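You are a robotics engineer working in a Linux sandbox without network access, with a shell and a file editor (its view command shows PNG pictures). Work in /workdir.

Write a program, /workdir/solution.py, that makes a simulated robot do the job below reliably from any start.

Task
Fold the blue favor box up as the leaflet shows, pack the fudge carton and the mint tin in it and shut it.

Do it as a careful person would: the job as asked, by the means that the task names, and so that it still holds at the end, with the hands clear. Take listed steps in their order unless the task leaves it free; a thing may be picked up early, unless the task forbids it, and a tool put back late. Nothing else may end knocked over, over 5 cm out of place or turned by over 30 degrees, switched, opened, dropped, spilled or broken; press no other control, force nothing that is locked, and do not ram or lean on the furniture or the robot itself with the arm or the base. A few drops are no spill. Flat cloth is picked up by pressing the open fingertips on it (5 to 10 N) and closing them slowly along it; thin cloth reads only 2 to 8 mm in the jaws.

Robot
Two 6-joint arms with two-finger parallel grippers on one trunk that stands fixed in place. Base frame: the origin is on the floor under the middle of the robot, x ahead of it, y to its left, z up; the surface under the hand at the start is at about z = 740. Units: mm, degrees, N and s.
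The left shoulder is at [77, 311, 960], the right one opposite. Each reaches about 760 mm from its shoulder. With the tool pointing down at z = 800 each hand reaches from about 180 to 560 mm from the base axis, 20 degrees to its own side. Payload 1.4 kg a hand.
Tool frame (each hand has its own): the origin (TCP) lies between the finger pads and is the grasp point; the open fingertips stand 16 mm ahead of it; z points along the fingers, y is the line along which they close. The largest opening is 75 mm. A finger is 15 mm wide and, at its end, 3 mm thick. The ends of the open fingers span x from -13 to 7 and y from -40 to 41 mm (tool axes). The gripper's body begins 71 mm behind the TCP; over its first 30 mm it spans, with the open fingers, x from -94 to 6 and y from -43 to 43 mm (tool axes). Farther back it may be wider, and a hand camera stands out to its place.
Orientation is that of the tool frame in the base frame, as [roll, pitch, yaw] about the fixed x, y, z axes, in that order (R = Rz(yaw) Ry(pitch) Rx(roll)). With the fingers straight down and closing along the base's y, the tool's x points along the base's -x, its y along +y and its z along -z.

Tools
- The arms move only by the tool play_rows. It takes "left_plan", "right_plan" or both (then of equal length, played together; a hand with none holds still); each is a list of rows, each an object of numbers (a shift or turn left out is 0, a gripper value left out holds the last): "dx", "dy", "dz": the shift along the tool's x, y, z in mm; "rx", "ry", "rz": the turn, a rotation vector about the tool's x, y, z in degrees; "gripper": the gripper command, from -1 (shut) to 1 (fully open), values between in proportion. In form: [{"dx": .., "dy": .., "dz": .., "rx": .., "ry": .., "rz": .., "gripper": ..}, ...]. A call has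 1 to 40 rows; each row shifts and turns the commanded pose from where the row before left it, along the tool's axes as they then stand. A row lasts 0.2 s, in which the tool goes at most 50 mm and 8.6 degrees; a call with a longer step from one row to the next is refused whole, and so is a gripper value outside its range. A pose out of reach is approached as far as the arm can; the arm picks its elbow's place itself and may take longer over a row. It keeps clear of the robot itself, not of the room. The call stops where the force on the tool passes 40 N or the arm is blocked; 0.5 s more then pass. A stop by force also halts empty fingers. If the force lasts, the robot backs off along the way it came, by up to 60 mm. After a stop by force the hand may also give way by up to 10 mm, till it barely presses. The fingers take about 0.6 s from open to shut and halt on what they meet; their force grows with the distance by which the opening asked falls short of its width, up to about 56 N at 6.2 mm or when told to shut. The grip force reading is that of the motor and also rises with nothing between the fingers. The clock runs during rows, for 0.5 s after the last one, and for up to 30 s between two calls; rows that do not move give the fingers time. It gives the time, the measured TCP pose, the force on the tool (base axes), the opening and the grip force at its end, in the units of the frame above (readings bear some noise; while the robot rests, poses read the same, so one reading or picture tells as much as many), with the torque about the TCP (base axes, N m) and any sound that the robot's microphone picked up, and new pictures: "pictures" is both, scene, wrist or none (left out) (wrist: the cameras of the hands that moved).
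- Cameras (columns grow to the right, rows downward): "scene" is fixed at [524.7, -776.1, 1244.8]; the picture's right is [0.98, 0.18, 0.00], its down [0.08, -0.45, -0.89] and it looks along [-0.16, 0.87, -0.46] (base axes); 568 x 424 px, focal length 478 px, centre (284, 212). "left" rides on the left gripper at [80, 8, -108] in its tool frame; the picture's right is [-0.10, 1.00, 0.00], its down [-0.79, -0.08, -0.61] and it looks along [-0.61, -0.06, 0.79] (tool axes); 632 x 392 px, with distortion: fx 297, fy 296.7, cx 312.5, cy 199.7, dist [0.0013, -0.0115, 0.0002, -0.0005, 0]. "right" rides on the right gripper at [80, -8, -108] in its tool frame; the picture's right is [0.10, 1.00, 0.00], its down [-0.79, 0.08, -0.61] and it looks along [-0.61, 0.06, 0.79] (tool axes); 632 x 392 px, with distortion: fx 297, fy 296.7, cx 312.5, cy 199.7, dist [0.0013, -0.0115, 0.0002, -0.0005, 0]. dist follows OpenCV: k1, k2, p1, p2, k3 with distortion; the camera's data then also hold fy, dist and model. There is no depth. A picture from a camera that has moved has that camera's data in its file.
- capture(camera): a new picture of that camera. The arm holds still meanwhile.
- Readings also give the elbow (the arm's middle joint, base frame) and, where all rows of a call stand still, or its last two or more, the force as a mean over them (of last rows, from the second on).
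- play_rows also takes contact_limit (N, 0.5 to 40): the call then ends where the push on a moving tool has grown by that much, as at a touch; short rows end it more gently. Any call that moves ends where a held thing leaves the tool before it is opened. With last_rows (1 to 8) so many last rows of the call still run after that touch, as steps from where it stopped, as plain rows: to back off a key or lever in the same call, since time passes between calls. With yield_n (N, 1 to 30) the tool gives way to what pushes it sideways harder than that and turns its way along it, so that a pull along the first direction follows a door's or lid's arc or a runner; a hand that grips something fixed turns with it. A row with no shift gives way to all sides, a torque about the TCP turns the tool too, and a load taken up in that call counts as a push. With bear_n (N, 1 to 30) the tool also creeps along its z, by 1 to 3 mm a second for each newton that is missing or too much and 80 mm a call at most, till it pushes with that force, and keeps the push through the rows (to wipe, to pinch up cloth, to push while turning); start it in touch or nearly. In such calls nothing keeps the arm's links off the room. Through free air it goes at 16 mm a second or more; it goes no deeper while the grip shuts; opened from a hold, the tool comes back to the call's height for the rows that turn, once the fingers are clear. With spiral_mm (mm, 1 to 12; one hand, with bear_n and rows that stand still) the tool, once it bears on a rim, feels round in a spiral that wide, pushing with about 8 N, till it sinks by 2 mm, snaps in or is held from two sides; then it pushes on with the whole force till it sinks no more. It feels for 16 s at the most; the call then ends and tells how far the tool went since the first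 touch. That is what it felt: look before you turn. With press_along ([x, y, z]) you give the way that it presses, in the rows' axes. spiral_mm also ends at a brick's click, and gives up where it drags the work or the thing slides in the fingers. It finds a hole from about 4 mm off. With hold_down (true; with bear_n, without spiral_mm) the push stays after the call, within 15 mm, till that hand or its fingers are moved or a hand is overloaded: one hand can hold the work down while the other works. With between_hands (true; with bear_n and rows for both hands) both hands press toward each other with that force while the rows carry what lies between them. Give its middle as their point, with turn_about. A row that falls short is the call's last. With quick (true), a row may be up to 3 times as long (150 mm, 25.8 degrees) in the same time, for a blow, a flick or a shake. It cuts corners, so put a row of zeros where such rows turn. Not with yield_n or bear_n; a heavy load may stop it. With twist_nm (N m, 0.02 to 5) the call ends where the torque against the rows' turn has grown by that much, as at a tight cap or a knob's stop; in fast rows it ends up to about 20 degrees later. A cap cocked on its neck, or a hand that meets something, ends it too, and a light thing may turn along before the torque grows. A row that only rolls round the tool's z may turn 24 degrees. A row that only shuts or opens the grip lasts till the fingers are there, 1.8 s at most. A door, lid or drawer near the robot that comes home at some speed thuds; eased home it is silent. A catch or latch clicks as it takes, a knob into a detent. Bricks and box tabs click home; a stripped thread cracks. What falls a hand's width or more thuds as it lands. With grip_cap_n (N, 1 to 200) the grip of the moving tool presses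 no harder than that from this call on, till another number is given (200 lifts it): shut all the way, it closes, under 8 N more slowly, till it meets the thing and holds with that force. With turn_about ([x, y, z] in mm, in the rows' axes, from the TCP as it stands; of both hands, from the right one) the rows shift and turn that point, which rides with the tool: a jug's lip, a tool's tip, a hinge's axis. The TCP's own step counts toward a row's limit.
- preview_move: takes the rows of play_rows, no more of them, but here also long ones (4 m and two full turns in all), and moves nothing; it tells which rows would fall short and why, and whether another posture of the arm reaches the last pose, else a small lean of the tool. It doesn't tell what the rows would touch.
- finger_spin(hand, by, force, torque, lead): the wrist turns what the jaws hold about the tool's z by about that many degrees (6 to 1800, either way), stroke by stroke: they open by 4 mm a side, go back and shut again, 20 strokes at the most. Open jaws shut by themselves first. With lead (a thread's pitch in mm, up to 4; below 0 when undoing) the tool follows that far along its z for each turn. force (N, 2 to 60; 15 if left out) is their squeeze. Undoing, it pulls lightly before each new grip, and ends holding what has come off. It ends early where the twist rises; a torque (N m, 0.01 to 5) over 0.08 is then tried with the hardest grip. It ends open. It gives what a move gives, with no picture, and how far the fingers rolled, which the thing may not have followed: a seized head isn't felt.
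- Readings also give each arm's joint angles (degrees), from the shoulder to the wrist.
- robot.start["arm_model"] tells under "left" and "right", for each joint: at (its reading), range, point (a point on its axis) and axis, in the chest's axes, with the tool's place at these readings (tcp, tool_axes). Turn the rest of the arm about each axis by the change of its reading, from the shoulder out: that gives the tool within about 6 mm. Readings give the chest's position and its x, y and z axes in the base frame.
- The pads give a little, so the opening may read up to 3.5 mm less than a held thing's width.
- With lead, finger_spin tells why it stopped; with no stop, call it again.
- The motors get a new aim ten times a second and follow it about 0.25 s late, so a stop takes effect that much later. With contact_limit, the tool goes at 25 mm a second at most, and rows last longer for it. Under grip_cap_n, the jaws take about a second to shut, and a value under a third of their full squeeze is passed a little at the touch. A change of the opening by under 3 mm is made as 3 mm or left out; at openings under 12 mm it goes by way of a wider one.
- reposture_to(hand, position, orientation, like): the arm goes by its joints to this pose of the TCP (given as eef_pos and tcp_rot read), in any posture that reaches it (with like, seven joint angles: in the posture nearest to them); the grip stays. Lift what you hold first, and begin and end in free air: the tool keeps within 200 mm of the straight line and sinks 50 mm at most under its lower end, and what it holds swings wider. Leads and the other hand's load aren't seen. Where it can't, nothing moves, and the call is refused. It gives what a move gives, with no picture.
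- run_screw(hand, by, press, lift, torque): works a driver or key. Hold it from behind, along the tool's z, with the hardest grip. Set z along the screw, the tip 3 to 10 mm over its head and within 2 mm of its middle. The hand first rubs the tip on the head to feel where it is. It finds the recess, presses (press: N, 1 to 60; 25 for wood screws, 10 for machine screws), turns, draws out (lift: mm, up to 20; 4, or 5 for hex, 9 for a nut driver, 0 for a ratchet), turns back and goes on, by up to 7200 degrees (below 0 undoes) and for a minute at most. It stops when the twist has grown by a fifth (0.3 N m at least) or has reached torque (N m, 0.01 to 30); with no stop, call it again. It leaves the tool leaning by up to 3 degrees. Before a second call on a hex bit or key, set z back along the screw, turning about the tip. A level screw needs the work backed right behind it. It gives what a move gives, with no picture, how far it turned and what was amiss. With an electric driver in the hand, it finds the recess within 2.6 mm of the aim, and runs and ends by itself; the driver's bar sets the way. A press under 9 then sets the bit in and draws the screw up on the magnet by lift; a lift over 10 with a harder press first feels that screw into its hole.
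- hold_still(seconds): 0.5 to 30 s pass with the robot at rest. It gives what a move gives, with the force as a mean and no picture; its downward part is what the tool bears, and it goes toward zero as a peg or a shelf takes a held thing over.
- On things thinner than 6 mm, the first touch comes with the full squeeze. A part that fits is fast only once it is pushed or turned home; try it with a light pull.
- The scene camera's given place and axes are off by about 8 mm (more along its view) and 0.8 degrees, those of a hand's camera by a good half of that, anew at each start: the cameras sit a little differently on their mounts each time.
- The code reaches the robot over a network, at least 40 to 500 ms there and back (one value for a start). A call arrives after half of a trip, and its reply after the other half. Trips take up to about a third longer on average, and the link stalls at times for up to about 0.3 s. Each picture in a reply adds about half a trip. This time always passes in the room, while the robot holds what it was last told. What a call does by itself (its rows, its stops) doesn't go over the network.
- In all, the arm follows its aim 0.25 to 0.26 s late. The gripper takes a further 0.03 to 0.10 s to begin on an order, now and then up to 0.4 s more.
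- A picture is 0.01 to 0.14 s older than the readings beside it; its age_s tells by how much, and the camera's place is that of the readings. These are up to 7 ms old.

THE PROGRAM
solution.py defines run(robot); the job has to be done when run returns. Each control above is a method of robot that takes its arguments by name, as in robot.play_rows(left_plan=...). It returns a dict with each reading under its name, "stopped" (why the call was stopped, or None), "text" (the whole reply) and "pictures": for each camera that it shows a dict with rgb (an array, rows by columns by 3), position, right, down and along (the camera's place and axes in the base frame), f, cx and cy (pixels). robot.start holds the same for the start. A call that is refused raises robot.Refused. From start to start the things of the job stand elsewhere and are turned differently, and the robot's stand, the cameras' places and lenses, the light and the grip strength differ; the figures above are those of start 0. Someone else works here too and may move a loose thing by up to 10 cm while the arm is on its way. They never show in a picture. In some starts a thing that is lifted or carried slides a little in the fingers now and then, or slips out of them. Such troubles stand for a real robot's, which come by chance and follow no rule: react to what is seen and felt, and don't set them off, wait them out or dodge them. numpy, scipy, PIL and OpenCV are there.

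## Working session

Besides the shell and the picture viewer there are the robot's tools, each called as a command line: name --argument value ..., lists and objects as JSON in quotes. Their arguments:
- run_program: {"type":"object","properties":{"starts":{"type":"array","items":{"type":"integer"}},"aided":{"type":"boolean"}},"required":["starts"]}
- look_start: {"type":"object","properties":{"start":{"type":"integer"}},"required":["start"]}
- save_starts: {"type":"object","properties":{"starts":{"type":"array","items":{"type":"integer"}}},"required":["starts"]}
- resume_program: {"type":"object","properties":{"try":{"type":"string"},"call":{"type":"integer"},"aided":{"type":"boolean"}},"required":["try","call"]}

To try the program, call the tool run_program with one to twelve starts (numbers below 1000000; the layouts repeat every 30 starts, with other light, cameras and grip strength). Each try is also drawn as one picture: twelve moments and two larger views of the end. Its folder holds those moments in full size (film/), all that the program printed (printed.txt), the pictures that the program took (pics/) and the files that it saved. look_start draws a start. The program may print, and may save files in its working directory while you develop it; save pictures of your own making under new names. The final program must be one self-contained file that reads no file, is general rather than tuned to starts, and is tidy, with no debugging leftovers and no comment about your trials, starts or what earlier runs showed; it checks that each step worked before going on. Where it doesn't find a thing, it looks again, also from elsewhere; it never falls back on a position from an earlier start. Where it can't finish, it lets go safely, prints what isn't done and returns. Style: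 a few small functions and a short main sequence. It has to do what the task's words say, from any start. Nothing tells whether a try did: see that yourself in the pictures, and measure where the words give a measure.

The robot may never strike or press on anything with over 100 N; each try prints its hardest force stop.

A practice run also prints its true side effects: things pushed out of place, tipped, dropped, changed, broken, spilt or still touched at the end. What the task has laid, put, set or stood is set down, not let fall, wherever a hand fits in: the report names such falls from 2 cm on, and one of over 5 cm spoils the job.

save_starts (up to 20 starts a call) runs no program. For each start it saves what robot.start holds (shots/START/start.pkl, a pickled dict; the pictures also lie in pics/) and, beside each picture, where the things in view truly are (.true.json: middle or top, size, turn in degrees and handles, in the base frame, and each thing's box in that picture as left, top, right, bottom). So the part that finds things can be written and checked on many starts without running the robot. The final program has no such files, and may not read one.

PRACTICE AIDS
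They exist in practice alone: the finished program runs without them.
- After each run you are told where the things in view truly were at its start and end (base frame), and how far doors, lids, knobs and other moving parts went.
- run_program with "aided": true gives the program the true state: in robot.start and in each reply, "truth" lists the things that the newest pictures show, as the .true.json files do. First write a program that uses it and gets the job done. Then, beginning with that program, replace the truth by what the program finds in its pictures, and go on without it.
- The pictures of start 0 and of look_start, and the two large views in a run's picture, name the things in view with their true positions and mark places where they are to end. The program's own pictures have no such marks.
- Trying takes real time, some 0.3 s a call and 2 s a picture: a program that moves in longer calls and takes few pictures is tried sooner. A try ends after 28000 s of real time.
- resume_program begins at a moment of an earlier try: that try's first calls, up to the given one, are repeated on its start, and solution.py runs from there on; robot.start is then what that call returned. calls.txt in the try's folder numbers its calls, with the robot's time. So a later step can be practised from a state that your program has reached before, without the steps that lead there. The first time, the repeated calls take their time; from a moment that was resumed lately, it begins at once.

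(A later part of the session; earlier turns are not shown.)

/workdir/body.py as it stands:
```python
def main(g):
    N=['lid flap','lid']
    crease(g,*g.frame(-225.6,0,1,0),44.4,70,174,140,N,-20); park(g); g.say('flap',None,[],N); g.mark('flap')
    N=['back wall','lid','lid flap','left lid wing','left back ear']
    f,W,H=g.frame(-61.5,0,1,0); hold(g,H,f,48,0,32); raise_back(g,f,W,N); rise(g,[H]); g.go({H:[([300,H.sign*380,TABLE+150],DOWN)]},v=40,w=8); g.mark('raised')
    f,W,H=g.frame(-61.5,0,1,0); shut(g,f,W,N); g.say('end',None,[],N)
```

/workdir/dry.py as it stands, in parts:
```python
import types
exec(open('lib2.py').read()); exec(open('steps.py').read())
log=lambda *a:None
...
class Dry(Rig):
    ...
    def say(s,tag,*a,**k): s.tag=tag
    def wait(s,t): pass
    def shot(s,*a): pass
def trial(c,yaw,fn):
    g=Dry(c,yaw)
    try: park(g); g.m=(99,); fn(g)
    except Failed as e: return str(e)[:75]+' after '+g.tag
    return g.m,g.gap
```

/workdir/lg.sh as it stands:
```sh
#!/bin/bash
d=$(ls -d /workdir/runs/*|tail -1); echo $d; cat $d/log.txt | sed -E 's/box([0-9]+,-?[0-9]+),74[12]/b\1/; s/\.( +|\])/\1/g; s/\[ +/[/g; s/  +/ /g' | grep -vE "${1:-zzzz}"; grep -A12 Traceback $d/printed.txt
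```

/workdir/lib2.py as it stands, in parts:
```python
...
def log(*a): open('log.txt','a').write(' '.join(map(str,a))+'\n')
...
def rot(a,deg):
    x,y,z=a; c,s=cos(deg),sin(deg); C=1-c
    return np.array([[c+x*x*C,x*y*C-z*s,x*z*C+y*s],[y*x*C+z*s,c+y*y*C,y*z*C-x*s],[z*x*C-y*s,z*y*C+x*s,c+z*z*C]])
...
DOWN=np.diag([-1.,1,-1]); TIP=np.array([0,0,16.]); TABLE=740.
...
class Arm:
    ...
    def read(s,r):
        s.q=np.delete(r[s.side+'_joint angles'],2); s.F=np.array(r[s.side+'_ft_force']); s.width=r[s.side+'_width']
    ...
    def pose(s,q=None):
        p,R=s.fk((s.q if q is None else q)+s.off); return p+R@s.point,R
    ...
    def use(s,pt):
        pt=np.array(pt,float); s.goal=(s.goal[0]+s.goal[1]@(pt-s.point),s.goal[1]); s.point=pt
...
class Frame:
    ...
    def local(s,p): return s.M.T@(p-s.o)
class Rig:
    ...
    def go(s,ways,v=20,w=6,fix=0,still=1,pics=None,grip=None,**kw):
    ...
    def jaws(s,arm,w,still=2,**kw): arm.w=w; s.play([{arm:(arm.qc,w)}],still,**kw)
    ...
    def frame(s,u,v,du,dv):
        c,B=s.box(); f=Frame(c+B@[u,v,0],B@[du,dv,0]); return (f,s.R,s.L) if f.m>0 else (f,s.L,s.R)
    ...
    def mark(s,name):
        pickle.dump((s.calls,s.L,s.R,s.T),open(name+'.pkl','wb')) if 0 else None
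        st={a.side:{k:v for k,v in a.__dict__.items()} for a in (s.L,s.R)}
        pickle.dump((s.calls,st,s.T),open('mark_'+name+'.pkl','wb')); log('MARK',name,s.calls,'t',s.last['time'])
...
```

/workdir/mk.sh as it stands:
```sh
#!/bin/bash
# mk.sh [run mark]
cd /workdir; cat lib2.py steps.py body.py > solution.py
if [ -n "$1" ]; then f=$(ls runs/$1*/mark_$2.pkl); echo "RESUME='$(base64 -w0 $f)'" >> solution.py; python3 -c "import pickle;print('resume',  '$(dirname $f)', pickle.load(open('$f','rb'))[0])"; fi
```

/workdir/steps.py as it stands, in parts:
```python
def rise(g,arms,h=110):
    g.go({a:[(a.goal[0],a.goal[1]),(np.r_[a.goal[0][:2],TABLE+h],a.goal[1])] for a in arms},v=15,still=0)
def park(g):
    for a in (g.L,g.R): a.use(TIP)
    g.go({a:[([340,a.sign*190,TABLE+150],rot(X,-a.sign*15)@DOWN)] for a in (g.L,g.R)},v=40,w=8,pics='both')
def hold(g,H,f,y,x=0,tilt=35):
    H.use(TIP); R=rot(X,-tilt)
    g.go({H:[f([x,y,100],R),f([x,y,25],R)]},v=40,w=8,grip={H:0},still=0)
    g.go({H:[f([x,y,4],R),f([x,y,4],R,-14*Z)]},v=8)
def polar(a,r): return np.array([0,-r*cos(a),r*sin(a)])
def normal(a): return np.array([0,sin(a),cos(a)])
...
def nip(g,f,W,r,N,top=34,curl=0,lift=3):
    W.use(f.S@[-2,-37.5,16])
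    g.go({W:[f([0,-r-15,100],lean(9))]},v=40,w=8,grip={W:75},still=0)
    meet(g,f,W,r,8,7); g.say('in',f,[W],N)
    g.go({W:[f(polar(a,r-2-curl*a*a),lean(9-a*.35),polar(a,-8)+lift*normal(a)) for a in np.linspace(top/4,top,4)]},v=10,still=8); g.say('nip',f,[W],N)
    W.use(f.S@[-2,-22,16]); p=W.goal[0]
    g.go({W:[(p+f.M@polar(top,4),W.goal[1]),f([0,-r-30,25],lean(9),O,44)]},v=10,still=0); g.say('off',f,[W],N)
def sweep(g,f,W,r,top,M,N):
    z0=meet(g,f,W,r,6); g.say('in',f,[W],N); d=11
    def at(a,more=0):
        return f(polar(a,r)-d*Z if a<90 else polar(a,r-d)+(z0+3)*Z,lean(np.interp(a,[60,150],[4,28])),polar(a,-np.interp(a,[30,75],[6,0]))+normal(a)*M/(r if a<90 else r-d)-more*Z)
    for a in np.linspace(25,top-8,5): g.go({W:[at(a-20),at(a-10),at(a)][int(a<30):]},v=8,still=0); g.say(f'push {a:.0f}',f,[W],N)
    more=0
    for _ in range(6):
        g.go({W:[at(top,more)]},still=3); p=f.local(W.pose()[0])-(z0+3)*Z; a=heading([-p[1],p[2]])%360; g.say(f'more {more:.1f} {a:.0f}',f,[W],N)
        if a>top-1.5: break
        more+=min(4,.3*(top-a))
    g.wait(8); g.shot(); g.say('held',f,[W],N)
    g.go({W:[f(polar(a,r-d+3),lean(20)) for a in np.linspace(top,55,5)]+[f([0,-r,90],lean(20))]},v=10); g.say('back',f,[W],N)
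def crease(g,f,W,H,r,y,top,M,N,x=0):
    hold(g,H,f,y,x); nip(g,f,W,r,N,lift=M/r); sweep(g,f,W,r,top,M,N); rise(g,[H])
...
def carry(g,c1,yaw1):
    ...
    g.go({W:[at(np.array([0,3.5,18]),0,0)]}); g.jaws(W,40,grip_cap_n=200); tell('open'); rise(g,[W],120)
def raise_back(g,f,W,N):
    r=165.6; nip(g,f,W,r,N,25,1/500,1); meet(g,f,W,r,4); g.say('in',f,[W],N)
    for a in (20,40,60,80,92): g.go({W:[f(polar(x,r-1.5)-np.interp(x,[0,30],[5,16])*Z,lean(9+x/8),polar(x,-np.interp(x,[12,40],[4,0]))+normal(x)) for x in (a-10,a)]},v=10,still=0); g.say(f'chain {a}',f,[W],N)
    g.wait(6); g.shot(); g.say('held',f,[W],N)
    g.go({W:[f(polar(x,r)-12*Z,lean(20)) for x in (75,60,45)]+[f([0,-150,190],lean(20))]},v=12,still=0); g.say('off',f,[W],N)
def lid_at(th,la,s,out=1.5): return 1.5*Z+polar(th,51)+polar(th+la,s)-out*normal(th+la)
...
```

```bash
cd /workdir
python3 - <<'E'
s=open('steps.py').read()
s=s[:s.index('def raise_back')]
s+='''def chain(th,la,fl,r,out=0): return 1.5*Z+polar(th,51)+polar(th+la,113.1)+polar(th+la+fl,r)-out*normal(th+la+fl)
def between(a,b,n): return [np.array(a)+(np.array(b)-np.array(a))*k for k in np.linspace(0,1,n+1)[1:]]
def raise_back(g,f,W,N,keys):
    W.use(TIP); at=lambda k,r=17,F=O: f(chain(*k,r),rot(X,90-sum(k)),F)
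    k=(0,0,72); g.go({W:[at(k,90)]},v=40,w=8,grip={W:32},still=0); g.go({W:[at(k)]},v=10,fix=1); g.jaws(W,0); g.say(f'gripped {W.width}',f,[W],N)
    for k1,t in keys:
        g.go({W:[at(x) for x in between(k,k1,5)]},v=12); k=k1
        if t: g.wait(t); g.shot()
        g.say(f'at {k}',f,[W],N)
    g.jaws(W,36); g.go({W:[at(k,70)]},v=15); g.wait(2); g.shot(); g.say('free',f,[W],N)
def shut(g,f,A,B,N):
    T=g.T; k=[T[n]['now'] for n in ('back wall','lid','lid flap')]; A.use(TIP); B.use(TIP)
    at=lambda k,out=3,t=-12: f(chain(*k,26,out),rot(X,t))
    back=lambda y,F=0: f([0,y,30],rot(X,35),F*Y)
    g.go({A:[f([0,-130,60],rot(X,35))]},v=40,w=8,grip={A:0},still=0)
    p,R,_,_=at(k); g.go({B:[(p+40*Z,R)]},v=40,w=8,grip={B:0},still=0); g.go({B:[(p+5*Z,R)]},v=10,fix=1); g.say('above',f,[B],N)
    for k1 in ((70,k[1]+3,k[2]+10),(85,52,k[2]+12)):
        g.go({B:[at(x) for x in between(k,k1,3)]},v=8); k=k1; g.say(f'at {k}',f,[B],N)
    g.go({A:[back(-30)]},v=15,still=0); g.go({A:[back(-4)]},v=5,fix=1); g.say('backstop',f,[A],N)
    for k1 in ((90,55,85),(90,59,100),(90,64,107),(90,70,107),(90,75,105)):
        g.go({B:[at(x) for x in between(k,k1,2)],A:[back(-4,(k1[2]-70)/10)]},v=4); k=k1; g.say(f'at {k}',f,[B,A],N)
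    g.shot(); p,R,_,_=at(k); g.go({B:[(p+f.M@[0,25,3],R)]},v=4); g.say('let',f,[B,A],N)
    g.go({B:[f([0,130,120],rot(X,-12)),f([0,90,110],rot(X,-12))]},v=15); g.say('over',f,[B,A],N)
    g.go({B:[f([0,95,54],rot(X,-12)),f([0,95,54],rot(X,-12),-10*Z)]},v=6); g.say('press',f,[B,A],N)
    g.wait(8); g.shot(); g.say('held',f,[B,A],N)
    g.go({A:[back(-30),f([0,-100,150],rot(X,35))]},v=15); g.go({B:[f([0,95,54],rot(X,-12)),f([0,100,130],rot(X,-12))]},v=8); g.say('off',f,[B,A],N)
    g.wait(20); g.shot(); g.say('later',f,[B,A],N)
'''
open('steps.py','w').write(s)
open('body.py','w').write('''def main(g):
    N=['lid flap','lid']
    crease(g,*g.frame(-225.6,0,1,0),44.4,70,105,140,N,-20); park(g); g.say('flap',None,[],N); g.mark('flap')
    N=['back wall','lid','lid flap','left lid wing','left back ear']
    f,W,H=g.frame(-61.5,0,1,0); hold(g,H,f,48,0,35); raise_back(g,f,W,N,[((10,40,45),0),((12,80,15),4),((50,45,12),0),((91,8,10),8),((55,40,30),0),((52,44,45),0)])
    g.go({W:[f([0,-130,200],rot(X,20))]},v=30,w=8); rise(g,[H]); g.say('up',None,[],N); g.mark('raised')
    f,W,H=g.frame(-61.5,0,1,0); shut(g,f,W,H,N); g.say('end',None,[],N)
''')
E
cat dry.py d3.py; python3 d3.py 339 154 90
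```

```text
import types
exec(open('lib2.py').read()); exec(open('steps.py').read())
log=lambda *a:None
ST=pickle.load(open('shots/0/start.pkl','rb'))
KS=np.array([[-95.5,34.3,-82.5,6.7],[-28.8,43.3,-73.5,9.6],[-22.1,-10.5,-25.7,8.4],[91,6.8,-128.5,12.2],[-37.5,-1.2,-154.2,27]]); KT=np.r_[KS,KS[:3]*[1,-1,1,1],[[0,0,10,8]]]
def balls(a,q):
    p,R,P,A=a.fk(q,True); C=p+(KT[:,:3]*[1,a.sign,1])@R.T
    return np.r_[C,[P[3],P[4]+A[4]*30.9,P[4]-A[4]*27.7,(P[3]+P[4])/2]],np.r_[KT[:,3],49.2,33.3,34.7,30.1]
class Dry(Rig):
    def __init__(s,c,yaw):
        s.L=Arm(ST,'left'); s.R=Arm(ST,'right'); s.T={'box':dict(centre=[*c,741],yaw=yaw+90,tilt=0)}; s.m=(99,); s.gap=(999,); s.tag=''; s.last={'time':0}
        for a in (s.L,s.R):
            def step(p,R,F,k,a=a,old=a.step):
                r=old(p,R,F,k); s.check(a); return r
            a.step=step
    def check(s,a):
        m=np.minimum(a.qd-a.rng[:,0],a.rng[:,1]-a.qd); m[2]=a.qd[2]-15
        s.m=min(s.m,(round(m.min()),a.side,int(m.argmin())+1,s.tag))
        (A,ra),(B,rb)=balls(s.L,s.L.qc),balls(s.R,s.R.qc)
        s.gap=min(s.gap,(round((np.linalg.norm(A[:,None]-B[None],axis=2)-ra[:,None]-rb).min()),s.tag))
    def play(s,plans,*a,**k):
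        for x in (s.L,s.R): x.q=x.qd.copy()
    def say(s,tag,*a,**k): s.tag=tag
    def wait(s,t): pass
    def shot(s,*a): pass
def trial(c,yaw,fn):
    g=Dry(c,yaw)
    try: park(g); g.m=(99,); fn(g)
    except Failed as e: return str(e)[:75]+' after '+g.tag
    return g.m,g.gap
import sys
exec(open('dry.py').read()); exec(open('body.py').read()); Dry.mark=lambda s,n:None
print(trial((float(sys.argv[1]),float(sys.argv[2])),float(sys.argv[3]),main))
IK right [339.   9. 875.] 11 [47. 53. 49. 84. 98. 47.] after at (10, 40, 45)
```

```bash
cd /workdir && cat > d4.py <<'E'
import sys
exec(open('dry.py').read()); exec(open('body.py').read()); Dry.mark=lambda s,n:None
old=Dry.__init__
def ini(s,c,yaw):
    old(s,c,yaw); s.T.update({'back wall':{'now':52},'lid':{'now':45},'lid flap':{'now':55}})
Dry.__init__=ini
print(Dry((0,0),0).R.rng.T)
for x in (330,380,430):
  for y in (-20,30,80):
    print(x,y,trial((x,y),90,main))
E
python3 d4.py
```

```text
[[-148.  -88.    2.  -88.    2. -118.]
 [ 173.  118.  175.   88.  178.  118.]]
330 -20 IK right [330. -84. 917.] 13 [ 41.  37.  69.  84. 103.  42.] after at (50, 45, 12)
330 30 IK right [330. -56. 905.] 17 [ 43.  42.  63.  84. 102.  45.] after at (12, 80, 15)
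330 80 IK right [330. -22. 881.] 22 [ 46.  49.  55.  84. 102.  48.] after at (10, 40, 45)
380 -20 IK right [ 380. -106.  905.] 11 [ 34.  43.  61.  84. 104.  35.] after at (12, 80, 15)
380 30 IK right [380. -72. 881.] 13 [ 38.  50.  55.  84. 103.  39.] after at (10, 40, 45)
380 80 IK right [380. -48. 879.] 11 [ 39.  52.  51.  84. 100.  40.] after at (10, 40, 45)
430 -20 IK right [ 430. -122.  881.] 21 [ 29.  54.  47.  84. 105.  30.] after at (10, 40, 45)
430 30 IK right [430. -98. 879.] 23 [ 31.  56.  43.  84. 102.  31.] after at (10, 40, 45)
430 80 IK right [430. -73. 872.] 18 [32. 58. 40. 84. 98. 32.] after at (10, 40, 45)
```

```bash
cd /workdir && python3 - <<'E'
s=open('steps.py').read()
s=s.replace("rot(X,90-sum(k)),F)","rot(X,90-sum(k))@rot(Y,-28),F)")
s=s.replace("at=lambda k,out=3,t=-12: f(chain(*k,26,out),rot(X,t))","R0=rot(X,-12)@rot(Y,-22); at=lambda k,out=3: f(chain(*k,26,out),R0)")
s=s.replace("],rot(X,-12))","],R0)").replace("],rot(X,-12),","],R0,")
open('steps.py','w').write(s)
s=open('body.py').read()
s=s.replace("rot(X,20))]","rot(X,20)@rot(Y,-20))]")
open('body.py','w').write(s)
E
python3 d4.py; python3 - <<'E'
import sys
exec(open('/workdir/d4.py').read().split('print(')[0].replace("open('","open('/workdir/"))
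print(trial((339,154),90,main))
E
```

```text
[[-148.  -88.    2.  -88.    2. -118.]
 [ 173.  118.  175.   88.  178.  118.]]
330 -20 IK right [330. -88. 906.] 27 [ 57.  43.  74.  84. 139.  57.] after at (55, 40, 30)
330 30 IK right [330. -40. 909.] 25 [ 59.  45.  65.  84. 133.  56.] after at (55, 40, 30)
330 80 IK right [330.  36. 920.] 15 [ 61.  48.  50.  84. 125.  57.] after at (91, 8, 10)
380 -20 IK right [380. -88. 906.] 22 [ 52.  48.  64.  84. 141.  49.] after at (55, 40, 30)
380 30 IK right [380. -40. 909.] 28 [ 54.  51.  52.  84. 135.  49.] after at (55, 40, 30)
380 80 IK right [380.  43. 920.] 19 [ 56.  56.  35.  84. 123.  50.] after at (50, 45, 12)
430 -20 IK right [430. -88. 906.] 31 [ 47.  57.  48.  84. 142.  42.] after at (55, 40, 30)
430 30 IK right [430. -35. 914.] 12 [ 48.  56.  41.  84. 131.  41.] after at (91, 8, 10)
430 80 IK right [430.  25. 919.] 27 [ 50.  62.  22.  84. 122.  43.] after at (50, 45, 12)
IK right [339.  75. 909.] 24 [ 61.  56.  35.  84. 122.  57.] after at (12, 80, 15)
```

```bash
cd /workdir && python3 - <<'E'
s=open('steps.py').read()
s=s.replace("rot(X,90-sum(k))@rot(Y,-28),F)","rot(X,90-sum(k))@rot(Y,-LEAN),F)").replace("def chain(","LEAN=28\ndef chain(")
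s=s.replace("g.jaws(W,36); g.go({W:[at(k,70)]},v=15)","g.go({W:[at(k)[:3]+(0,),at(k,20)[:3]+(75,),at(k,55)]},v=2)")
s=s.replace("R0=rot(X,-12)@rot(Y,-22)","R0=rot(X,-15)@rot(Y,-5)")
open('steps.py','w').write(s)
s=open('body.py').read()
s=s.replace("[((10,40,45),0),((12,80,15),4),((50,45,12),0),((91,8,10),8),((55,40,30),0),((52,44,45),0)]","[((10,40,45),0),((12,80,15),4),((50,45,12),0),((91,8,10),8),((55,38,20),0)]")
s=s.replace("f([0,-130,200],rot(X,20)@rot(Y,-20))","f([0,-130,200],rot(X,20)@rot(Y,-30))")
open('body.py','w').write(s)
s=open('d4.py').read()
s=s[:s.index('print(')]+'''
for yaw in (105,120,135):
 for x in (300,350):
  for y in (-20,30,80):
    print(yaw,x,y,trial((x,y),yaw,main))
'''
open('d4.py','w').write(s)
E
python3 d4.py
```

```text
105 300 -20 ((26, 'left', 4, 'up'), (17, ''))
105 300 30 ((22, 'right', 4, 'at (55, 38, 20)'), (24, 'in'))
105 300 80 ((14, 'right', 4, 'at (55, 38, 20)'), (19, 'in'))
105 350 -20 ((19, 'right', 4, 'held'), (29, ''))
105 350 30 ((21, 'right', 4, 'held'), (26, 'in'))
105 350 80 ((15, 'right', 4, 'at (55, 38, 20)'), (20, 'in'))
120 300 -20 ((10, 'right', 4, 'held'), (26, 'in'))
120 300 30 ((13, 'right', 4, 'held'), (21, 'in'))
120 300 80 ((12, 'right', 4, 'held'), (17, 'in'))
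120 350 -20 IK right [ 483. -251.  821.] 23 [  6.  64.  42.  84.  75. -34.] after held
120 350 30 IK right [ 482. -198.  813.] 13 [ 12.  66.  40.  84.  73. -28.] after held
120 350 80 IK right [ 480. -145.  804.] 24 [ 18.  71.  30.  84.  72. -22.] after held
135 300 -20 IK right [ 479. -199.  787.] 12 [ 14.  68.  41.  84.  76. -41.] after held
135 300 30 IK right [ 502. -172.  840.] 21 [ 21.  63.  36.  84.  84. -32.] after 
135 300 80 IK right [ 502. -122.  840.] 69 [ 26.  79.  14.  84.  83. -27.] after 
135 350 -20 IK right [ 522. -222.  846.] 81 [ 13.  72.  16.  84.  83. -32.] after 
135 350 30 IK right [ 522. -179.  846.] 71 [ 18.  78.  14.  84.  82. -27.] after 
135 350 80 IK right [ 492. -151.  852.] 23 [ 21.  63.  33.  84.  80. -17.] after 
```

```bash
cd /workdir && python3 - <<'E'
s=open('body.py').read()
s=s.replace("    N=['lid flap','lid']\n","    N=['lid flap','lid']\n    carry(g,(340,20),100); g.mark('C')\n")
open('body.py','w').write(s)
E
./mk.sh 048 B2
```

```text
resume runs/048_start0 242
```

resume_program --try "runs/048_start0" --call 242 --aided true

```text
start 0: the program ran to its end; ended at 649 s after 51 calls; force stops 0; side effects: none; picture: runs/053_start0/film.png
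truly, at the start (base frame, mm): blue favor box middle [403.0, -22.0, 741.0], turned 106.0 degrees; fudge carton middle [449.0, 230.0, 749.0], turned -125.0 degrees; blue favor box inside top [401.0, -22.0, 743.0], turned 106.0 degrees; mint tin middle [407.0, -253.0, 749.0], turned -165.0 degrees; blue favor box left lid wing middle [264.0, -165.0, 741.0], turned to 0.0 degrees (shut 90.0, open 0.0); blue favor box left back ear middle [349.0, -153.0, 741.0], turned to 0.0 degrees (shut 90.0, open 0.0); blue favor box lid middle [240.0, -67.0, 741.0], turned to -0.0 degrees (shut 90.0, open 0.0); blue favor box back wall middle [319.0, -45.0, 741.0], turned to -0.0 degrees (shut 90.0, open 0.0); blue favor box left side middle [433.0, -130.0, 741.0], turned to -0.0 degrees (shut 90.0, open 0.0); blue favor box lid flap middle [165.0, -88.0, 741.0], turned to -0.0 degrees (shut 90.0, open 0.0); blue favor box right lid wing middle [210.0, 29.0, 741.0], turned to 0.0 degrees (shut 90.0, open 0.0); blue favor box left front ear middle [517.0, -106.0, 741.0], turned to -0.0 degrees (shut 90.0, open 0.0); blue favor box right back ear middle [289.0, 63.0, 741.0], turned to 0.0 degrees (shut 90.0, open 0.0); blue favor box front wall middle [487.0, 1.0, 741.0], turned to -0.0 degrees (shut 90.0, open 0.0); blue favor box right side middle [373.0, 86.0, 741.0], turned to -0.0 degrees (shut 90.0, open 0.0); blue favor box wall top middle [515.0, 9.0, 741.0], turned to -0.0 degrees (shut 90.0, open 0.0)
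truly, at the end (base frame, mm): blue favor box middle [344.0, 19.0, 741.0], turned -171.0 degrees; fudge carton middle [424.0, 273.0, 749.0], turned 177.0 degrees; blue favor box inside top [345.0, 18.0, 743.0], turned -171.0 degrees; mint tin middle [393.0, -270.0, 749.0], turned 117.0 degrees; blue favor box lid middle [372.0, -148.0, 742.0], turned to -0.1 degrees (shut 90.0, open 0.0); blue favor box lid flap middle [384.0, -224.0, 742.0], turned to 0.0 degrees (shut 90.0, open 0.0); blue favor box wall top middle [335.0, 77.0, 793.0], turned to 83.1 degrees (shut 90.0, open 0.0); blue favor box left lid wing middle [451.0, -137.0, 760.0], turned to 96.1 degrees (shut 90.0, open 0.0); blue favor box right lid wing middle [293.0, -164.0, 760.0], turned to 94.6 degrees (shut 90.0, open 0.0); blue favor box inner wall middle [335.0, 73.0, 768.0], turned to 96.1 degrees (shut 90.0, open 0.0); blue favor box front wall middle [334.0, 80.0, 767.0], turned to 89.5 degrees (shut 90.0, open 0.0); blue favor box right back ear middle [297.0, -49.0, 767.0], turned to 86.4 degrees (shut 90.0, open 0.0); blue favor box back wall middle [359.0, -67.0, 742.0], turned to 0.1 degrees (shut 90.0, open 0.0); blue favor box left back ear middle [412.0, -30.0, 768.0], turned to 86.9 degrees (shut 90.0, open 0.0); blue favor box right side middle [259.0, 5.0, 767.0], turned to 90.1 degrees (shut 90.0, open 0.0); blue favor box left front ear middle [392.0, 86.0, 768.0], turned to 89.9 degrees (shut 90.0, open 0.0)
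truly, parts that move: blue favor box left lid wing turns from 90 (shut) to 0 (open) degrees: 0 at the start, 0 to 96.2 on the way, 96.1 at the end; blue favor box left back ear turns from 90 (shut) to 0 (open) degrees: 0 at the start, 0 to 87 on the way, 86.9 at the end; blue favor box lid turns from 90 (shut) to 0 (open) degrees: -0 at the start, -0.1 to 0.1 on the way, -0.1 at the end; blue favor box back wall turns from 90 (shut) to 0 (open) degrees: -0 at the start, -0.1 to 0.3 on the way, 0.1 at the end; blue favor box left side turns from 90 (shut) to 0 (open) degrees: -0 at the start, -0 to 91.4 on the way, 88.7 at the end; blue favor box lid flap turns from 90 (shut) to 0 (open) degrees: -0 at the start, -0 to 0.2 on the way, 0 at the end; blue favor box right lid wing turns from 90 (shut) to 0 (open) degrees: 0 at the start, 0 to 94.6 on the way, 94.6 at the end; blue favor box left front ear turns from 90 (shut) to 0 (open) degrees: -0 at the start, -0 to 89.9 on the way, 89.9 at the end
```

```bash
cd /workdir && ./lg.sh
```

```text
/workdir/runs/053_start0
carry left (9, np.float64(37.99225750072124))
width 2.1
MARK C 252 t 549.6
in r[4 -48 13] g[-42 0] E[9 -14] b339,22,-259,0 lf=-0 l=0
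nip r[3 -3 23] g[-35 24] E[3 -2] b339,22,-259,0 lf=0 l=0
off r[4 -69 23] g[-74 25] E[-1 0] b339,22,-259,0 lf=0 l=0
in r[15 -7 6] g[-42 0] E[-0 -7] b339,22,-259,0 lf=0 l=0
push 25 r[7 -0 8] g[-40 8] E[-1 -1] b339,22,-259,0 lf=0 l=0
push 43 r[5 1 16] g[-32 19] E[-1 0] b339,22,-259,0 lf=0 l=0
push 61 r[5 6 25] g[-22 28] E[-2 0] b339,22,-259,0 lf=0 l=0
push 79 r[5 11 31] g[-8 33] E[-1 1] b339,22,-259,0 lf=0 l=0
push 97 r[5 26 50] g[4 50] E[0 -3] b339,22,-259,0 lf=0 l=0
more 0.0 134 r[5 32 49] g[9 49] E[-0 -3] b339,22,-259,0 lf=0 l=0
held r[5 31 49] g[9 49] E[0 -3] b339,22,-259,0 lf=0 l=0
back r[4 -41 86] g[-44 90] E[-0 -1] b339,22,-259,0 lf=0 l=0
flap b339,21,-259,0 lf=0 l=0
MARK flap 272 t 598.0
gripped 0.0 r[7 -168 19] g[-169 18] E[-1 0] b344,20,-260,0 bw=0 l=-0 lf=0 llw=96 lbe=87
at (10, 40, 45) r[5 -123 116] g[-121 114] E[1 4] b344,20,-261,0 bw=0 l=-0 lf=0 llw=96 lbe=87
at (12, 80, 15) r[6 -44 150] g[-41 141] E[1 2] b344,20,-261,0 bw=0 l=-0 lf=0 llw=96 lbe=87
at (50, 45, 12) r[4 -21 178] g[-18 169] E[1 1] b344,20,-261,0 bw=0 l=-0 lf=0 llw=96 lbe=87
at (91, 8, 10) r[6 20 191] g[24 180] E[1 1] b344,20,-261,0 bw=0 l=-0 lf=0 llw=96 lbe=87
at (55, 38, 20) r[4 -21 180] g[-17 172] E[1 2] b344,20,-261,0 bw=0 l=-0 lf=0 llw=96 lbe=87
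free r[6 -8 217] g[-2 207] E[2 3] b344,19,-261,0 bw=0 l=-0 lf=0 llw=96 lbe=87
up b344,19,-261,0 bw=0 l=-0 lf=0 llw=96 lbe=87
MARK raised 292 t 646.8
FAILED IK left [383 -230 779] 29 [55 69 43 47 87 65]
```

```bash
cd /workdir && cat >> steps.py <<'E'
def shift(g,A,p0,yaw0,p1,yaw1,w=75,back=None):
    A.use(TIP); R0,R1=rot(Z,yaw0)@DOWN,rot(Z,yaw1)@DOWN
    g.go({A:[(p0+70*Z,R0)]},v=40,w=8,grip={A:w},still=0); g.go({A:[(p0,R0)]},v=10,fix=1); g.jaws(A,0); log('width',A.width)
    g.go({A:[(p0+80*Z,R0),(p1+80*Z,R1)]},v=25,still=0); g.go({A:[(p1,R1)]},v=10,fix=1); g.jaws(A,back or w); rise(g,[A])
E
python3 - <<'E'
s=open('body.py').read()
s=s.replace("carry(g,(340,20),100); g.mark('C')","shift(g,g.R,np.r_[g.T['mint tin']['centre'][:2],TABLE+5],0,np.array([300,-450,TABLE+5]),0); park(g); g.mark('C')")
open('body.py','w').write(s)
E
./mk.sh 053 C
```

```text
resume runs/053_start0 252
```

resume_program --try "runs/053_start0" --call 252 --aided true

```text
start 0: the program ran to its end; ended at 667 s after 51 calls; force stops 0; side effects: none; picture: runs/054_start0/film.png
truly, at the start (base frame, mm): blue favor box middle [403.0, -22.0, 741.0], turned 106.0 degrees; fudge carton middle [449.0, 230.0, 749.0], turned -125.0 degrees; blue favor box inside top [401.0, -22.0, 743.0], turned 106.0 degrees; mint tin middle [407.0, -253.0, 749.0], turned -165.0 degrees; blue favor box left lid wing middle [264.0, -165.0, 741.0], turned to 0.0 degrees (shut 90.0, open 0.0); blue favor box left back ear middle [349.0, -153.0, 741.0], turned to 0.0 degrees (shut 90.0, open 0.0); blue favor box lid middle [240.0, -67.0, 741.0], turned to -0.0 degrees (shut 90.0, open 0.0); blue favor box back wall middle [319.0, -45.0, 741.0], turned to -0.0 degrees (shut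 90.0, open 0.0); blue favor box left side middle [433.0, -130.0, 741.0], turned to -0.0 degrees (shut 90.0, open 0.0); blue favor box lid flap middle [165.0, -88.0, 741.0], turned to -0.0 degrees (shut 90.0, open 0.0); blue favor box right lid wing middle [210.0, 29.0, 741.0], turned to 0.0 degrees (shut 90.0, open 0.0); blue favor box left front ear middle [517.0, -106.0, 741.0], turned to -0.0 degrees (shut 90.0, open 0.0); blue favor box right back ear middle [289.0, 63.0, 741.0], turned to 0.0 degrees (shut 90.0, open 0.0); blue favor box front wall middle [487.0, 1.0, 741.0], turned to -0.0 degrees (shut 90.0, open 0.0); blue favor box right side middle [373.0, 86.0, 741.0], turned to -0.0 degrees (shut 90.0, open 0.0); blue favor box wall top middle [515.0, 9.0, 741.0], turned to -0.0 degrees (shut 90.0, open 0.0)
truly, at the end (base frame, mm): blue favor box middle [345.0, 28.0, 741.0], turned -170.0 degrees; fudge carton middle [424.0, 273.0, 749.0], turned 177.0 degrees; blue favor box inside top [345.0, 26.0, 743.0], turned -170.0 degrees; blue favor box lid flap middle [385.0, -209.0, 756.0], turned to 44.5 degrees (shut 90.0, open 0.0); blue favor box lid middle [373.0, -139.0, 742.0], turned to -0.1 degrees (shut 90.0, open 0.0); blue favor box wall top middle [335.0, 86.0, 793.0], turned to 83.2 degrees (shut 90.0, open 0.0); blue favor box left lid wing middle [453.0, -128.0, 760.0], turned to 96.1 degrees (shut 90.0, open 0.0); blue favor box right lid wing middle [294.0, -155.0, 760.0], turned to 94.6 degrees (shut 90.0, open 0.0); blue favor box inner wall middle [336.0, 82.0, 768.0], turned to 95.9 degrees (shut 90.0, open 0.0); blue favor box front wall middle [335.0, 89.0, 767.0], turned to 89.5 degrees (shut 90.0, open 0.0); blue favor box right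 back ear middle [298.0, -41.0, 767.0], turned to 86.3 degrees (shut 90.0, open 0.0); blue favor box right side middle [260.0, 14.0, 767.0], turned to 90.1 degrees (shut 90.0, open 0.0); blue favor box left front ear middle [392.0, 95.0, 768.0], turned to 89.9 degrees (shut 90.0, open 0.0); blue favor box left back ear middle [413.0, -21.0, 768.0], turned to 86.8 degrees (shut 90.0, open 0.0); blue favor box back wall middle [360.0, -58.0, 742.0], turned to 0.1 degrees (shut 90.0, open 0.0); blue favor box left side middle [431.0, 43.0, 767.0], turned to 88.7 degrees (shut 90.0, open 0.0)
truly, parts that move: blue favor box left lid wing turns from 90 (shut) to 0 (open) degrees: 0 at the start, 0 to 96.2 on the way, 96.1 at the end; blue favor box left back ear turns from 90 (shut) to 0 (open) degrees: 0 at the start, 0 to 87 on the way, 86.8 at the end; blue favor box lid turns from 90 (shut) to 0 (open) degrees: -0 at the start, -0.1 to 0.1 on the way, -0.1 at the end; blue favor box back wall turns from 90 (shut) to 0 (open) degrees: -0 at the start, -0.1 to 0.3 on the way, 0.1 at the end; blue favor box left side turns from 90 (shut) to 0 (open) degrees: -0 at the start, -0 to 91.4 on the way, 88.7 at the end; blue favor box lid flap turns from 90 (shut) to 0 (open) degrees: -0 at the start, -0 to 110.5 on the way, 44.5 at the end; blue favor box right lid wing turns from 90 (shut) to 0 (open) degrees: 0 at the start, 0 to 94.6 on the way, 94.6 at the end; blue favor box left front ear turns from 90 (shut) to 0 (open) degrees: -0 at the start, -0 to 89.9 on the way, 89.9 at the end
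```

```bash
cd /workdir && ./lg.sh
```

```text
/workdir/runs/054_start0
width 48.0
MARK C 262 t 568.7
in r[8 -41 -3] g[-42 0] E[8 -4] b337,32,-259,0 lf=0 l=0
nip r[8 -34 21] g[-35 24] E[9 1] b337,32,-259,0 lf=30 l=0
off r[10 -71 29] g[-74 25] E[-1 -2] b337,32,-259,0 lf=10 l=0
in r[6 -43 -3] g[-42 0] E[6 -4] b337,32,-259,0 lf=10 l=0
push 25 r[6 -39 8] g[-40 8] E[7 1] b337,32,-259,0 lf=21 l=0
push 43 r[5 -35 17] g[-32 19] E[6 1] b337,32,-259,0 lf=34 l=0
push 61 r[6 -24 29] g[-22 28] E[4 -1] b337,32,-259,0 lf=56 l=0
push 79 r[5 -7 36] g[-8 33] E[3 -3] b337,32,-259,0 lf=82 l=0
push 97 r[4 12 37] g[4 34] E[3 -3] b337,32,-259,0 lf=110 l=0
more 0.0 125 r[3 28 41] g[9 33] E[1 -7] b337,32,-259,0 lf=57 l=0
held r[3 29 41] g[9 33] E[1 -7] b337,32,-259,0 lf=57 l=0
back r[2 -45 87] g[-44 90] E[0 -0] b337,32,-259,0 lf=57 l=0
flap b337,32,-259,0 lf=57 l=0
MARK flap 282 t 616.5
gripped 0.0 r[4 -168 19] g[-169 18] E[-1 -0] b344,28,-259,0 bw=0 l=-0 lf=44 llw=96 lbe=87
at (10, 40, 45) r[6 -123 119] g[-121 114] E[0 1] b344,28,-260,0 bw=0 l=-0 lf=44 llw=96 lbe=87
at (12, 80, 15) r[6 -44 151] g[-41 141] E[1 1] b344,29,-260,0 bw=0 l=-0 lf=44 llw=96 lbe=87
at (50, 45, 12) r[5 -21 180] g[-18 169] E[1 0] b344,29,-260,0 bw=0 l=-0 lf=44 llw=96 lbe=87
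at (91, 8, 10) r[5 14 192] g[24 180] E[2 5] b345,28,-260,0 bw=0 l=-0 lf=44 llw=96 lbe=87
at (55, 38, 20) r[2 -29 177] g[-17 172] E[3 8] b345,28,-260,0 bw=0 l=-0 lf=44 llw=96 lbe=87
free r[6 -13 218] g[-2 207] E[3 6] b345,28,-260,0 bw=0 l=-0 lf=44 llw=96 lbe=87
up b345,28,-260,0 bw=0 l=-0 lf=44 llw=96 lbe=87
MARK raised 302 t 665.1
FAILED IK left [388 -215 798] 72 [54 70 34 55 87 64]
```

```bash
cd /workdir && python3 - <<'E'
s=open('steps.py').read()
s=s.replace("g.say('in',f,[W],N); d=11\n    def at(a,more=0):\n","g.say('in',f,[W],N)\n    def at(a,more=0):\n        d=np.interp(a,[25,70,110,150],[11,18,18,11])\n")
s=s.replace("polar(a,r-d+3)","polar(a,r-10)")
s=s.replace("k=(0,0,72); g.go({W:[at(k,90)]},v=40,w=8,grip={W:32}","k=(0,0,72); g.go({W:[at(k,90)]},v=40,w=8,grip={W:60}")
open('steps.py','w').write(s)
s=open('body.py').read()
s=s.replace("    shift(g,g.R","    #shift(g,g.R")
open('body.py','w').write(s)
E
./mk.sh 054 C
```

```text
resume runs/054_start0 262
```

resume_program --try "runs/054_start0" --call 262 --aided true

```text
start 0: the program ran to its end; ended at 667 s after 41 calls; force stops 0; side effects: none; picture: runs/055_start0/film.png
truly, at the start (base frame, mm): blue favor box middle [403.0, -22.0, 741.0], turned 106.0 degrees; fudge carton middle [449.0, 230.0, 749.0], turned -125.0 degrees; blue favor box inside top [401.0, -22.0, 743.0], turned 106.0 degrees; mint tin middle [407.0, -253.0, 749.0], turned -165.0 degrees; blue favor box left lid wing middle [264.0, -165.0, 741.0], turned to 0.0 degrees (shut 90.0, open 0.0); blue favor box left back ear middle [349.0, -153.0, 741.0], turned to 0.0 degrees (shut 90.0, open 0.0); blue favor box lid middle [240.0, -67.0, 741.0], turned to -0.0 degrees (shut 90.0, open 0.0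); blue favor box back wall middle [319.0, -45.0, 741.0], turned to -0.0 degrees (shut 90.0, open 0.0); blue favor box left side middle [433.0, -130.0, 741.0], turned to -0.0 degrees (shut 90.0, open 0.0); blue favor box lid flap middle [165.0, -88.0, 741.0], turned to -0.0 degrees (shut 90.0, open 0.0); blue favor box right lid wing middle [210.0, 29.0, 741.0], turned to 0.0 degrees (shut 90.0, open 0.0); blue favor box left front ear middle [517.0, -106.0, 741.0], turned to -0.0 degrees (shut 90.0, open 0.0); blue favor box right back ear middle [289.0, 63.0, 741.0], turned to 0.0 degrees (shut 90.0, open 0.0); blue favor box front wall middle [487.0, 1.0, 741.0], turned to -0.0 degrees (shut 90.0, open 0.0); blue favor box right side middle [373.0, 86.0, 741.0], turned to -0.0 degrees (shut 90.0, open 0.0); blue favor box wall top middle [515.0, 9.0, 741.0], turned to -0.0 degrees (shut 90.0, open 0.0)
truly, at the end (base frame, mm): blue favor box middle [333.0, 75.0, 776.0], turned -167.0 degrees; fudge carton middle [424.0, 273.0, 749.0], turned 177.0 degrees; blue favor box inside top [334.0, 72.0, 776.0], turned -167.0 degrees; blue favor box lid flap middle [386.0, -147.0, 772.0], turned to 44.7 degrees (shut 90.0, open 0.0); blue favor box wall top middle [329.0, 94.0, 851.0], turned to 83.2 degrees (shut 90.0, open 0.0); blue favor box inner wall middle [326.0, 104.0, 828.0], turned to 95.9 degrees (shut 90.0, open 0.0); blue favor box front wall middle [325.0, 111.0, 831.0], turned to 89.5 degrees (shut 90.0, open 0.0); blue favor box lid middle [370.0, -80.0, 751.0], turned to 0.2 degrees (shut 90.0, open 0.0); blue favor box left front ear middle [382.0, 121.0, 830.0], turned to 89.9 degrees (shut 90.0, open 0.0); blue favor box right side middle [253.0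, 41.0, 797.0], turned to 90.0 degrees (shut 90.0, open 0.0); blue favor box right back ear middle [292.0, -1.0, 763.0], turned to 86.2 degrees (shut 90.0, open 0.0); blue favor box left side middle [421.0, 81.0, 797.0], turned to 88.7 degrees (shut 90.0, open 0.0); blue favor box left back ear middle [405.0, 26.0, 764.0], turned to 86.7 degrees (shut 90.0, open 0.0); blue favor box right lid wing middle [292.0, -99.0, 770.0], turned to 94.5 degrees (shut 90.0, open 0.0); blue favor box back wall middle [351.0, 0.0, 744.0], turned to 38.7 degrees (shut 90.0, open 0.0); blue favor box left lid wing middle [448.0, -62.0, 770.0], turned to 96.1 degrees (shut 90.0, open 0.0)
truly, parts that move: blue favor box left lid wing turns from 90 (shut) to 0 (open) degrees: 0 at the start, 0 to 96.2 on the way, 96.1 at the end; blue favor box left back ear turns from 90 (shut) to 0 (open) degrees: 0 at the start, 0 to 89.3 on the way, 86.7 at the end; blue favor box lid turns from 90 (shut) to 0 (open) degrees: -0 at the start, -0.1 to 14.2 on the way, 0.2 at the end; blue favor box back wall turns from 90 (shut) to 0 (open) degrees: -0 at the start, -0.1 to 86.1 on the way, 38.7 at the end; blue favor box left side turns from 90 (shut) to 0 (open) degrees: -0 at the start, -0 to 91.4 on the way, 88.7 at the end; blue favor box lid flap turns from 90 (shut) to 0 (open) degrees: -0 at the start, -0 to 123.3 on the way, 44.7 at the end; blue favor box right lid wing turns from 90 (shut) to 0 (open) degrees: 0 at the start, 0 to 94.6 on the way, 94.5 at the end; blue favor box left front ear turns from 90 (shut) to 0 (open) degrees: -0 at the start, -0 to 89.9 on the way, 89.9 at the end
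```

```bash
cd /workdir && ./lg.sh
```

```text
/workdir/runs/055_start0
in r[8 -41 -3] g[-42 0] E[8 -4] b337,32,-259,0 lf=-0 l=0
nip r[9 -35 22] g[-35 24] E[9 -0] b337,32,-259,0 lf=30 l=0
off r[10 -70 29] g[-74 25] E[-1 -3] b337,32,-259,0 lf=10 l=0
in r[7 -41 -3] g[-42 0] E[6 -5] b337,32,-259,0 lf=10 l=0
push 25 r[6 -40 7] g[-40 8] E[7 1] b337,32,-259,0 lf=20 l=0
push 43 r[7 -37 15] g[-32 16] E[6 1] b337,32,-259,0 lf=30 l=0
push 61 r[7 -30 24] g[-22 22] E[6 -0] b337,32,-259,0 lf=46 l=0
push 79 r[7 -16 33] g[-8 26] E[5 -5] b337,32,-259,0 lf=70 l=0
push 97 r[5 9 34] g[3 28] E[5 -6] b337,32,-259,0 lf=109 l=0
more 0.0 122 r[4 21 35] g[7 27] E[3 -6] b337,32,-259,0 lf=123 l=0
held r[3 33 37] g[7 27] E[1 -7] b337,32,-259,0 lf=69 l=0
back r[2 -45 88] g[-44 90] E[0 -0] b337,32,-259,0 lf=60 l=0
flap b337,32,-259,0 lf=60 l=0
MARK flap 282 t 616.2
gripped 2.1 r[8 -177 19] g[-169 18] E[1 0] b343,29,-260,0 bw=0 l=0 lf=73 llw=96 lbe=87
at (10, 40, 45) r[7 -134 116] g[-121 114] E[3 6] b343,29,-260,0 bw=26 l=12 lf=58 llw=96 lbe=87
at (12, 80, 15) r[5 -73 162] g[-41 141] E[6 -0] b343,29,-260,0 bw=49 l=14 lf=50 llw=96 lbe=87
at (50, 45, 12) r[5 -37 180] g[-18 169] E[4 1] b343,29,-260,0 bw=67 l=10 lf=33 llw=96 lbe=88
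at (91, 8, 10) r[6 8 187] g[24 180] E[3 8] b344,29,-260,0 bw=86 l=6 lf=17 llw=96 lbe=89
at (55, 38, 20) r[7 -32 183] g[-17 172] E[4 6] b344,29,-260,0 bw=73 l=6 lf=35 llw=96 lbe=88
free r[8 -15 221] g[-2 207] E[3 4] b344,29,-260,0 bw=42 l=0 lf=42 llw=96 lbe=87
up b345,28,-260,0 bw=42 l=0 lf=42 llw=96 lbe=87
MARK raised 302 t 664.8
FAILED IK left [378 -159 916] 10 [51 76 14 84 86 61]
```

```bash
cd /workdir
python3 - <<'E'
s=open('steps.py').read()
a=s.index('def shut'); b=s.index('def shift')
s=s[:a]+'''def lid_at(th,la,s,out=3): return 1.5*Z+polar(th,51)+polar(th+la,s)-out*normal(th+la)
def shut(g,f,A,B,N):
    T=g.T; k=[T[n]['now'] for n in ('back wall','lid')]; A.use(TIP); B.use(TIP)
    def top(k,out=3,F=O):
        a=sum(k); return f(lid_at(*k,70,out),rot(X,np.interp(a,[42,110],[66,28]))@rot(Y,-15),F+normal(a)*1.5*(out<5))
    R0=rot(X,-35); flap=lambda k,out=3,F=0: f(chain(*k,26,out),R0,F*normal(sum(k)))
    p,R,_,_=top(k,22)
    g.go({A:[f([0,-230,200],rot(X,40)@rot(Y,-15)),(p-f.M@Y*100,R)]},v=40,w=8,grip={A:0},still=0); g.go({A:[(p,R)]},v=15,fix=1); g.say('under',f,[A],N)
    for k1 in ((60,k[1]+2),(88,k[1]+8),(90,28)):
        g.go({A:[top(x) for x in between(k,k1,3)]},v=8); k=k1; g.say(f'at {k}',f,[A],N)
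    g.go({B:[(B.goal[0],R0 if 0 else B.goal[1]),f([0,105,85],R0),f([0,175,120],R0)]},v=15); g.say('left',f,[A],N)
    for k1 in ((90,45),(90,62)):
        g.go({A:[top(x) for x in between(k,k1,2)]},v=8); k=k1; g.say(f'at {k}',f,[A],N)
    g.go({A:[top(k)]},fix=1); g.say('fixed',f,[A],N); g.mark('low')
    tuck(g,f,A,B,N)
def tuck(g,f,A,B,N):
    def top(k,out=3,F=O):
        a=sum(k); return f(lid_at(*k,70,out),rot(X,28)@rot(Y,-15),F+normal(a)*1.5*(out<5))
    R0=rot(X,-35); flap=lambda k,out=3,F=0: f(chain(*k,26,out),R0,F*normal(sum(k)))
    g.go({B:[flap((90,62,60),22)]},v=15,fix=1); g.say('near',f,[B],N)
    for fl,F in ((65,0),(80,1.5),(95,3),(107,3.5)):
        g.go({B:[flap((90,62,fl),3,F)],A:[top((90,62),3,Y*F*.7)]},v=4); g.say(f'flap {fl}',f,[B,A],N)
    for _ in range(3):
        e=(f.local(B.pose()[0])-f.local(B.goal[0]))[1]
        if e>2: F+=min(e/7,1.5); g.go({B:[flap((90,62,107),3,F)]},still=3); g.say(f'more {F:.1f}',f,[B,A],N)
    for la,fl in ((68,107),(73,105)):
        g.go({B:[flap((90,la,fl),3,F)],A:[top((90,la),3,Y*F*.7)]},v=3); g.say(f'in {la}',f,[B,A],N)
    g.go({B:[f([0,150,75],R0),f([0,190,130],R0)],A:[top((90,73))]},v=8); g.say('let',f,[B,A],N)
    for la,F in ((80,2),(90,5),(90,10)): g.go({A:[top((90,la),3,np.array([0,1,-F]))]},v=4,still=3); g.say(f'press {la}',f,[A],N)
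    g.wait(8); g.shot(); g.say('held',f,[A],N)
    g.go({A:[top((90,90)),top((90,90),70)]},v=6); g.say('off',f,[A],N)
    g.wait(20); g.shot(); g.say('later',f,[A],N)
'''+s[b:]
s=s.replace("at=lambda k,r=17,F=O: f(chain(*k,r),rot(X,90-sum(k))@rot(Y,-LEAN),F)","at=lambda k,r=17: f(chain(*k,r),rot(X,90-sum(k))@rot(Y,-LEAN),normal(k[0])*min(1,k[0]/60))")
open('steps.py','w').write(s)
open('body.py','w').write('''def main(g):
    N=['lid flap','lid']
    crease(g,*g.frame(-225.6,0,1,0),44.4,70,88,120,N,-20); park(g); g.say('flap',None,[],N); g.mark('flap')
    N=['back wall','lid','lid flap','left lid wing','left back ear']
    f,W,H=g.frame(-61.5,0,1,0); hold(g,H,f,55,0,35); raise_back(g,f,W,N,[((30,5,62),0),((60,6,45),0),((88,8,25),8),((40,3,75),0),((28,2,102),4),((40,2,65),0)])
    g.mark('raised'); shut(g,f,W,H,N); g.say('end',None,[],N)
''')
s=open('d4.py').read()
s=s.replace("{'now':52}","{'now':42}").replace("{'now':45}","{'now':0}").replace("(105,120,135)","(90,100,115)")
open('d4.py','w').write(s)
E
python3 d4.py
```

```text
90 300 -20 ((10, 'right', 4, 'at (60, 6, 45)'), (7, 'flap 95'))
90 300 30 IK right [300. -13. 920.] 21 [ 63.  41.  65.  84. 129.  60.] after at (60, 6, 45)
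90 300 80 IK right [300.  11. 919.] 29 [ 64.  44.  58.  84. 127.  61.] after at (60, 6, 45)
90 350 -20 ((12, 'right', 4, 'at (60, 6, 45)'), (6, ''))
90 350 30 IK right [350. -13. 920.] 20 [ 57.  47.  55.  84. 130.  53.] after at (60, 6, 45)
90 350 80 IK right [350.   3. 919.] 9 [ 58.  47.  54.  84. 128.  53.] after at (60, 6, 45)
100 300 -20 ((16, 'right', 4, 'free'), (15, ''))
100 300 30 ((11, 'right', 4, 'at (60, 6, 45)'), (7, 'flap 95'))
100 300 80 IK right [307.  38. 920.] 27 [ 66.  49.  50.  84. 130.  52.] after at (60, 6, 45)
100 350 -20 ((14, 'right', 4, 'free'), (16, 'flap 95'))
100 350 30 ((13, 'right', 4, 'at (60, 6, 45)'), (7, 'flap 95'))
100 350 80 IK right [357.  38. 920.] 36 [ 61.  57.  37.  84. 131.  45.] after at (60, 6, 45)
115 300 -20 IK right [ 423. -284.  940.] 20 [-13.  39.  67.  84.  50. -38.] after free
115 300 30 ((8, 'right', 4, 'free'), (17, 'flap 107'))
115 300 80 ((16, 'right', 4, 'free'), (18, 'flap 107'))
115 350 -20 IK right [ 473. -284.  940.] 119 [-12.  59.  26.  84.  49. -36.] after free
115 350 30 IK right [ 473. -234.  940.] 28 [ -6.  50.  48.  84.  48. -28.] after free
115 350 80 ((6, 'right', 4, 'held'), (16, 'in'))
```

```bash
cd /workdir && sed -i 's/f(lid_at(\*k,70,out)/f(lid_at(*k,70,out)-20*X/g; s/f(chain(\*k,26,out),R0/f(chain(*k,26,out)+25*X,R0/g' steps.py && python3 d4.py | grep '^100' ; ./mk.sh 054 C
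```

```text
100 300 -20 ((16, 'right', 4, 'free'), (15, ''))
100 300 30 ((11, 'right', 4, 'at (60, 6, 45)'), (24, 'in'))
100 300 80 IK right [307.  38. 920.] 27 [ 66.  49.  50.  84. 130.  52.] after at (60, 6, 45)
100 350 -20 ((14, 'right', 4, 'free'), (18, ''))
100 350 30 ((13, 'right', 4, 'at (60, 6, 45)'), (26, 'in'))
100 350 80 IK right [357.  38. 920.] 36 [ 61.  57.  37.  84. 131.  45.] after at (60, 6, 45)
resume runs/054_start0 262
```

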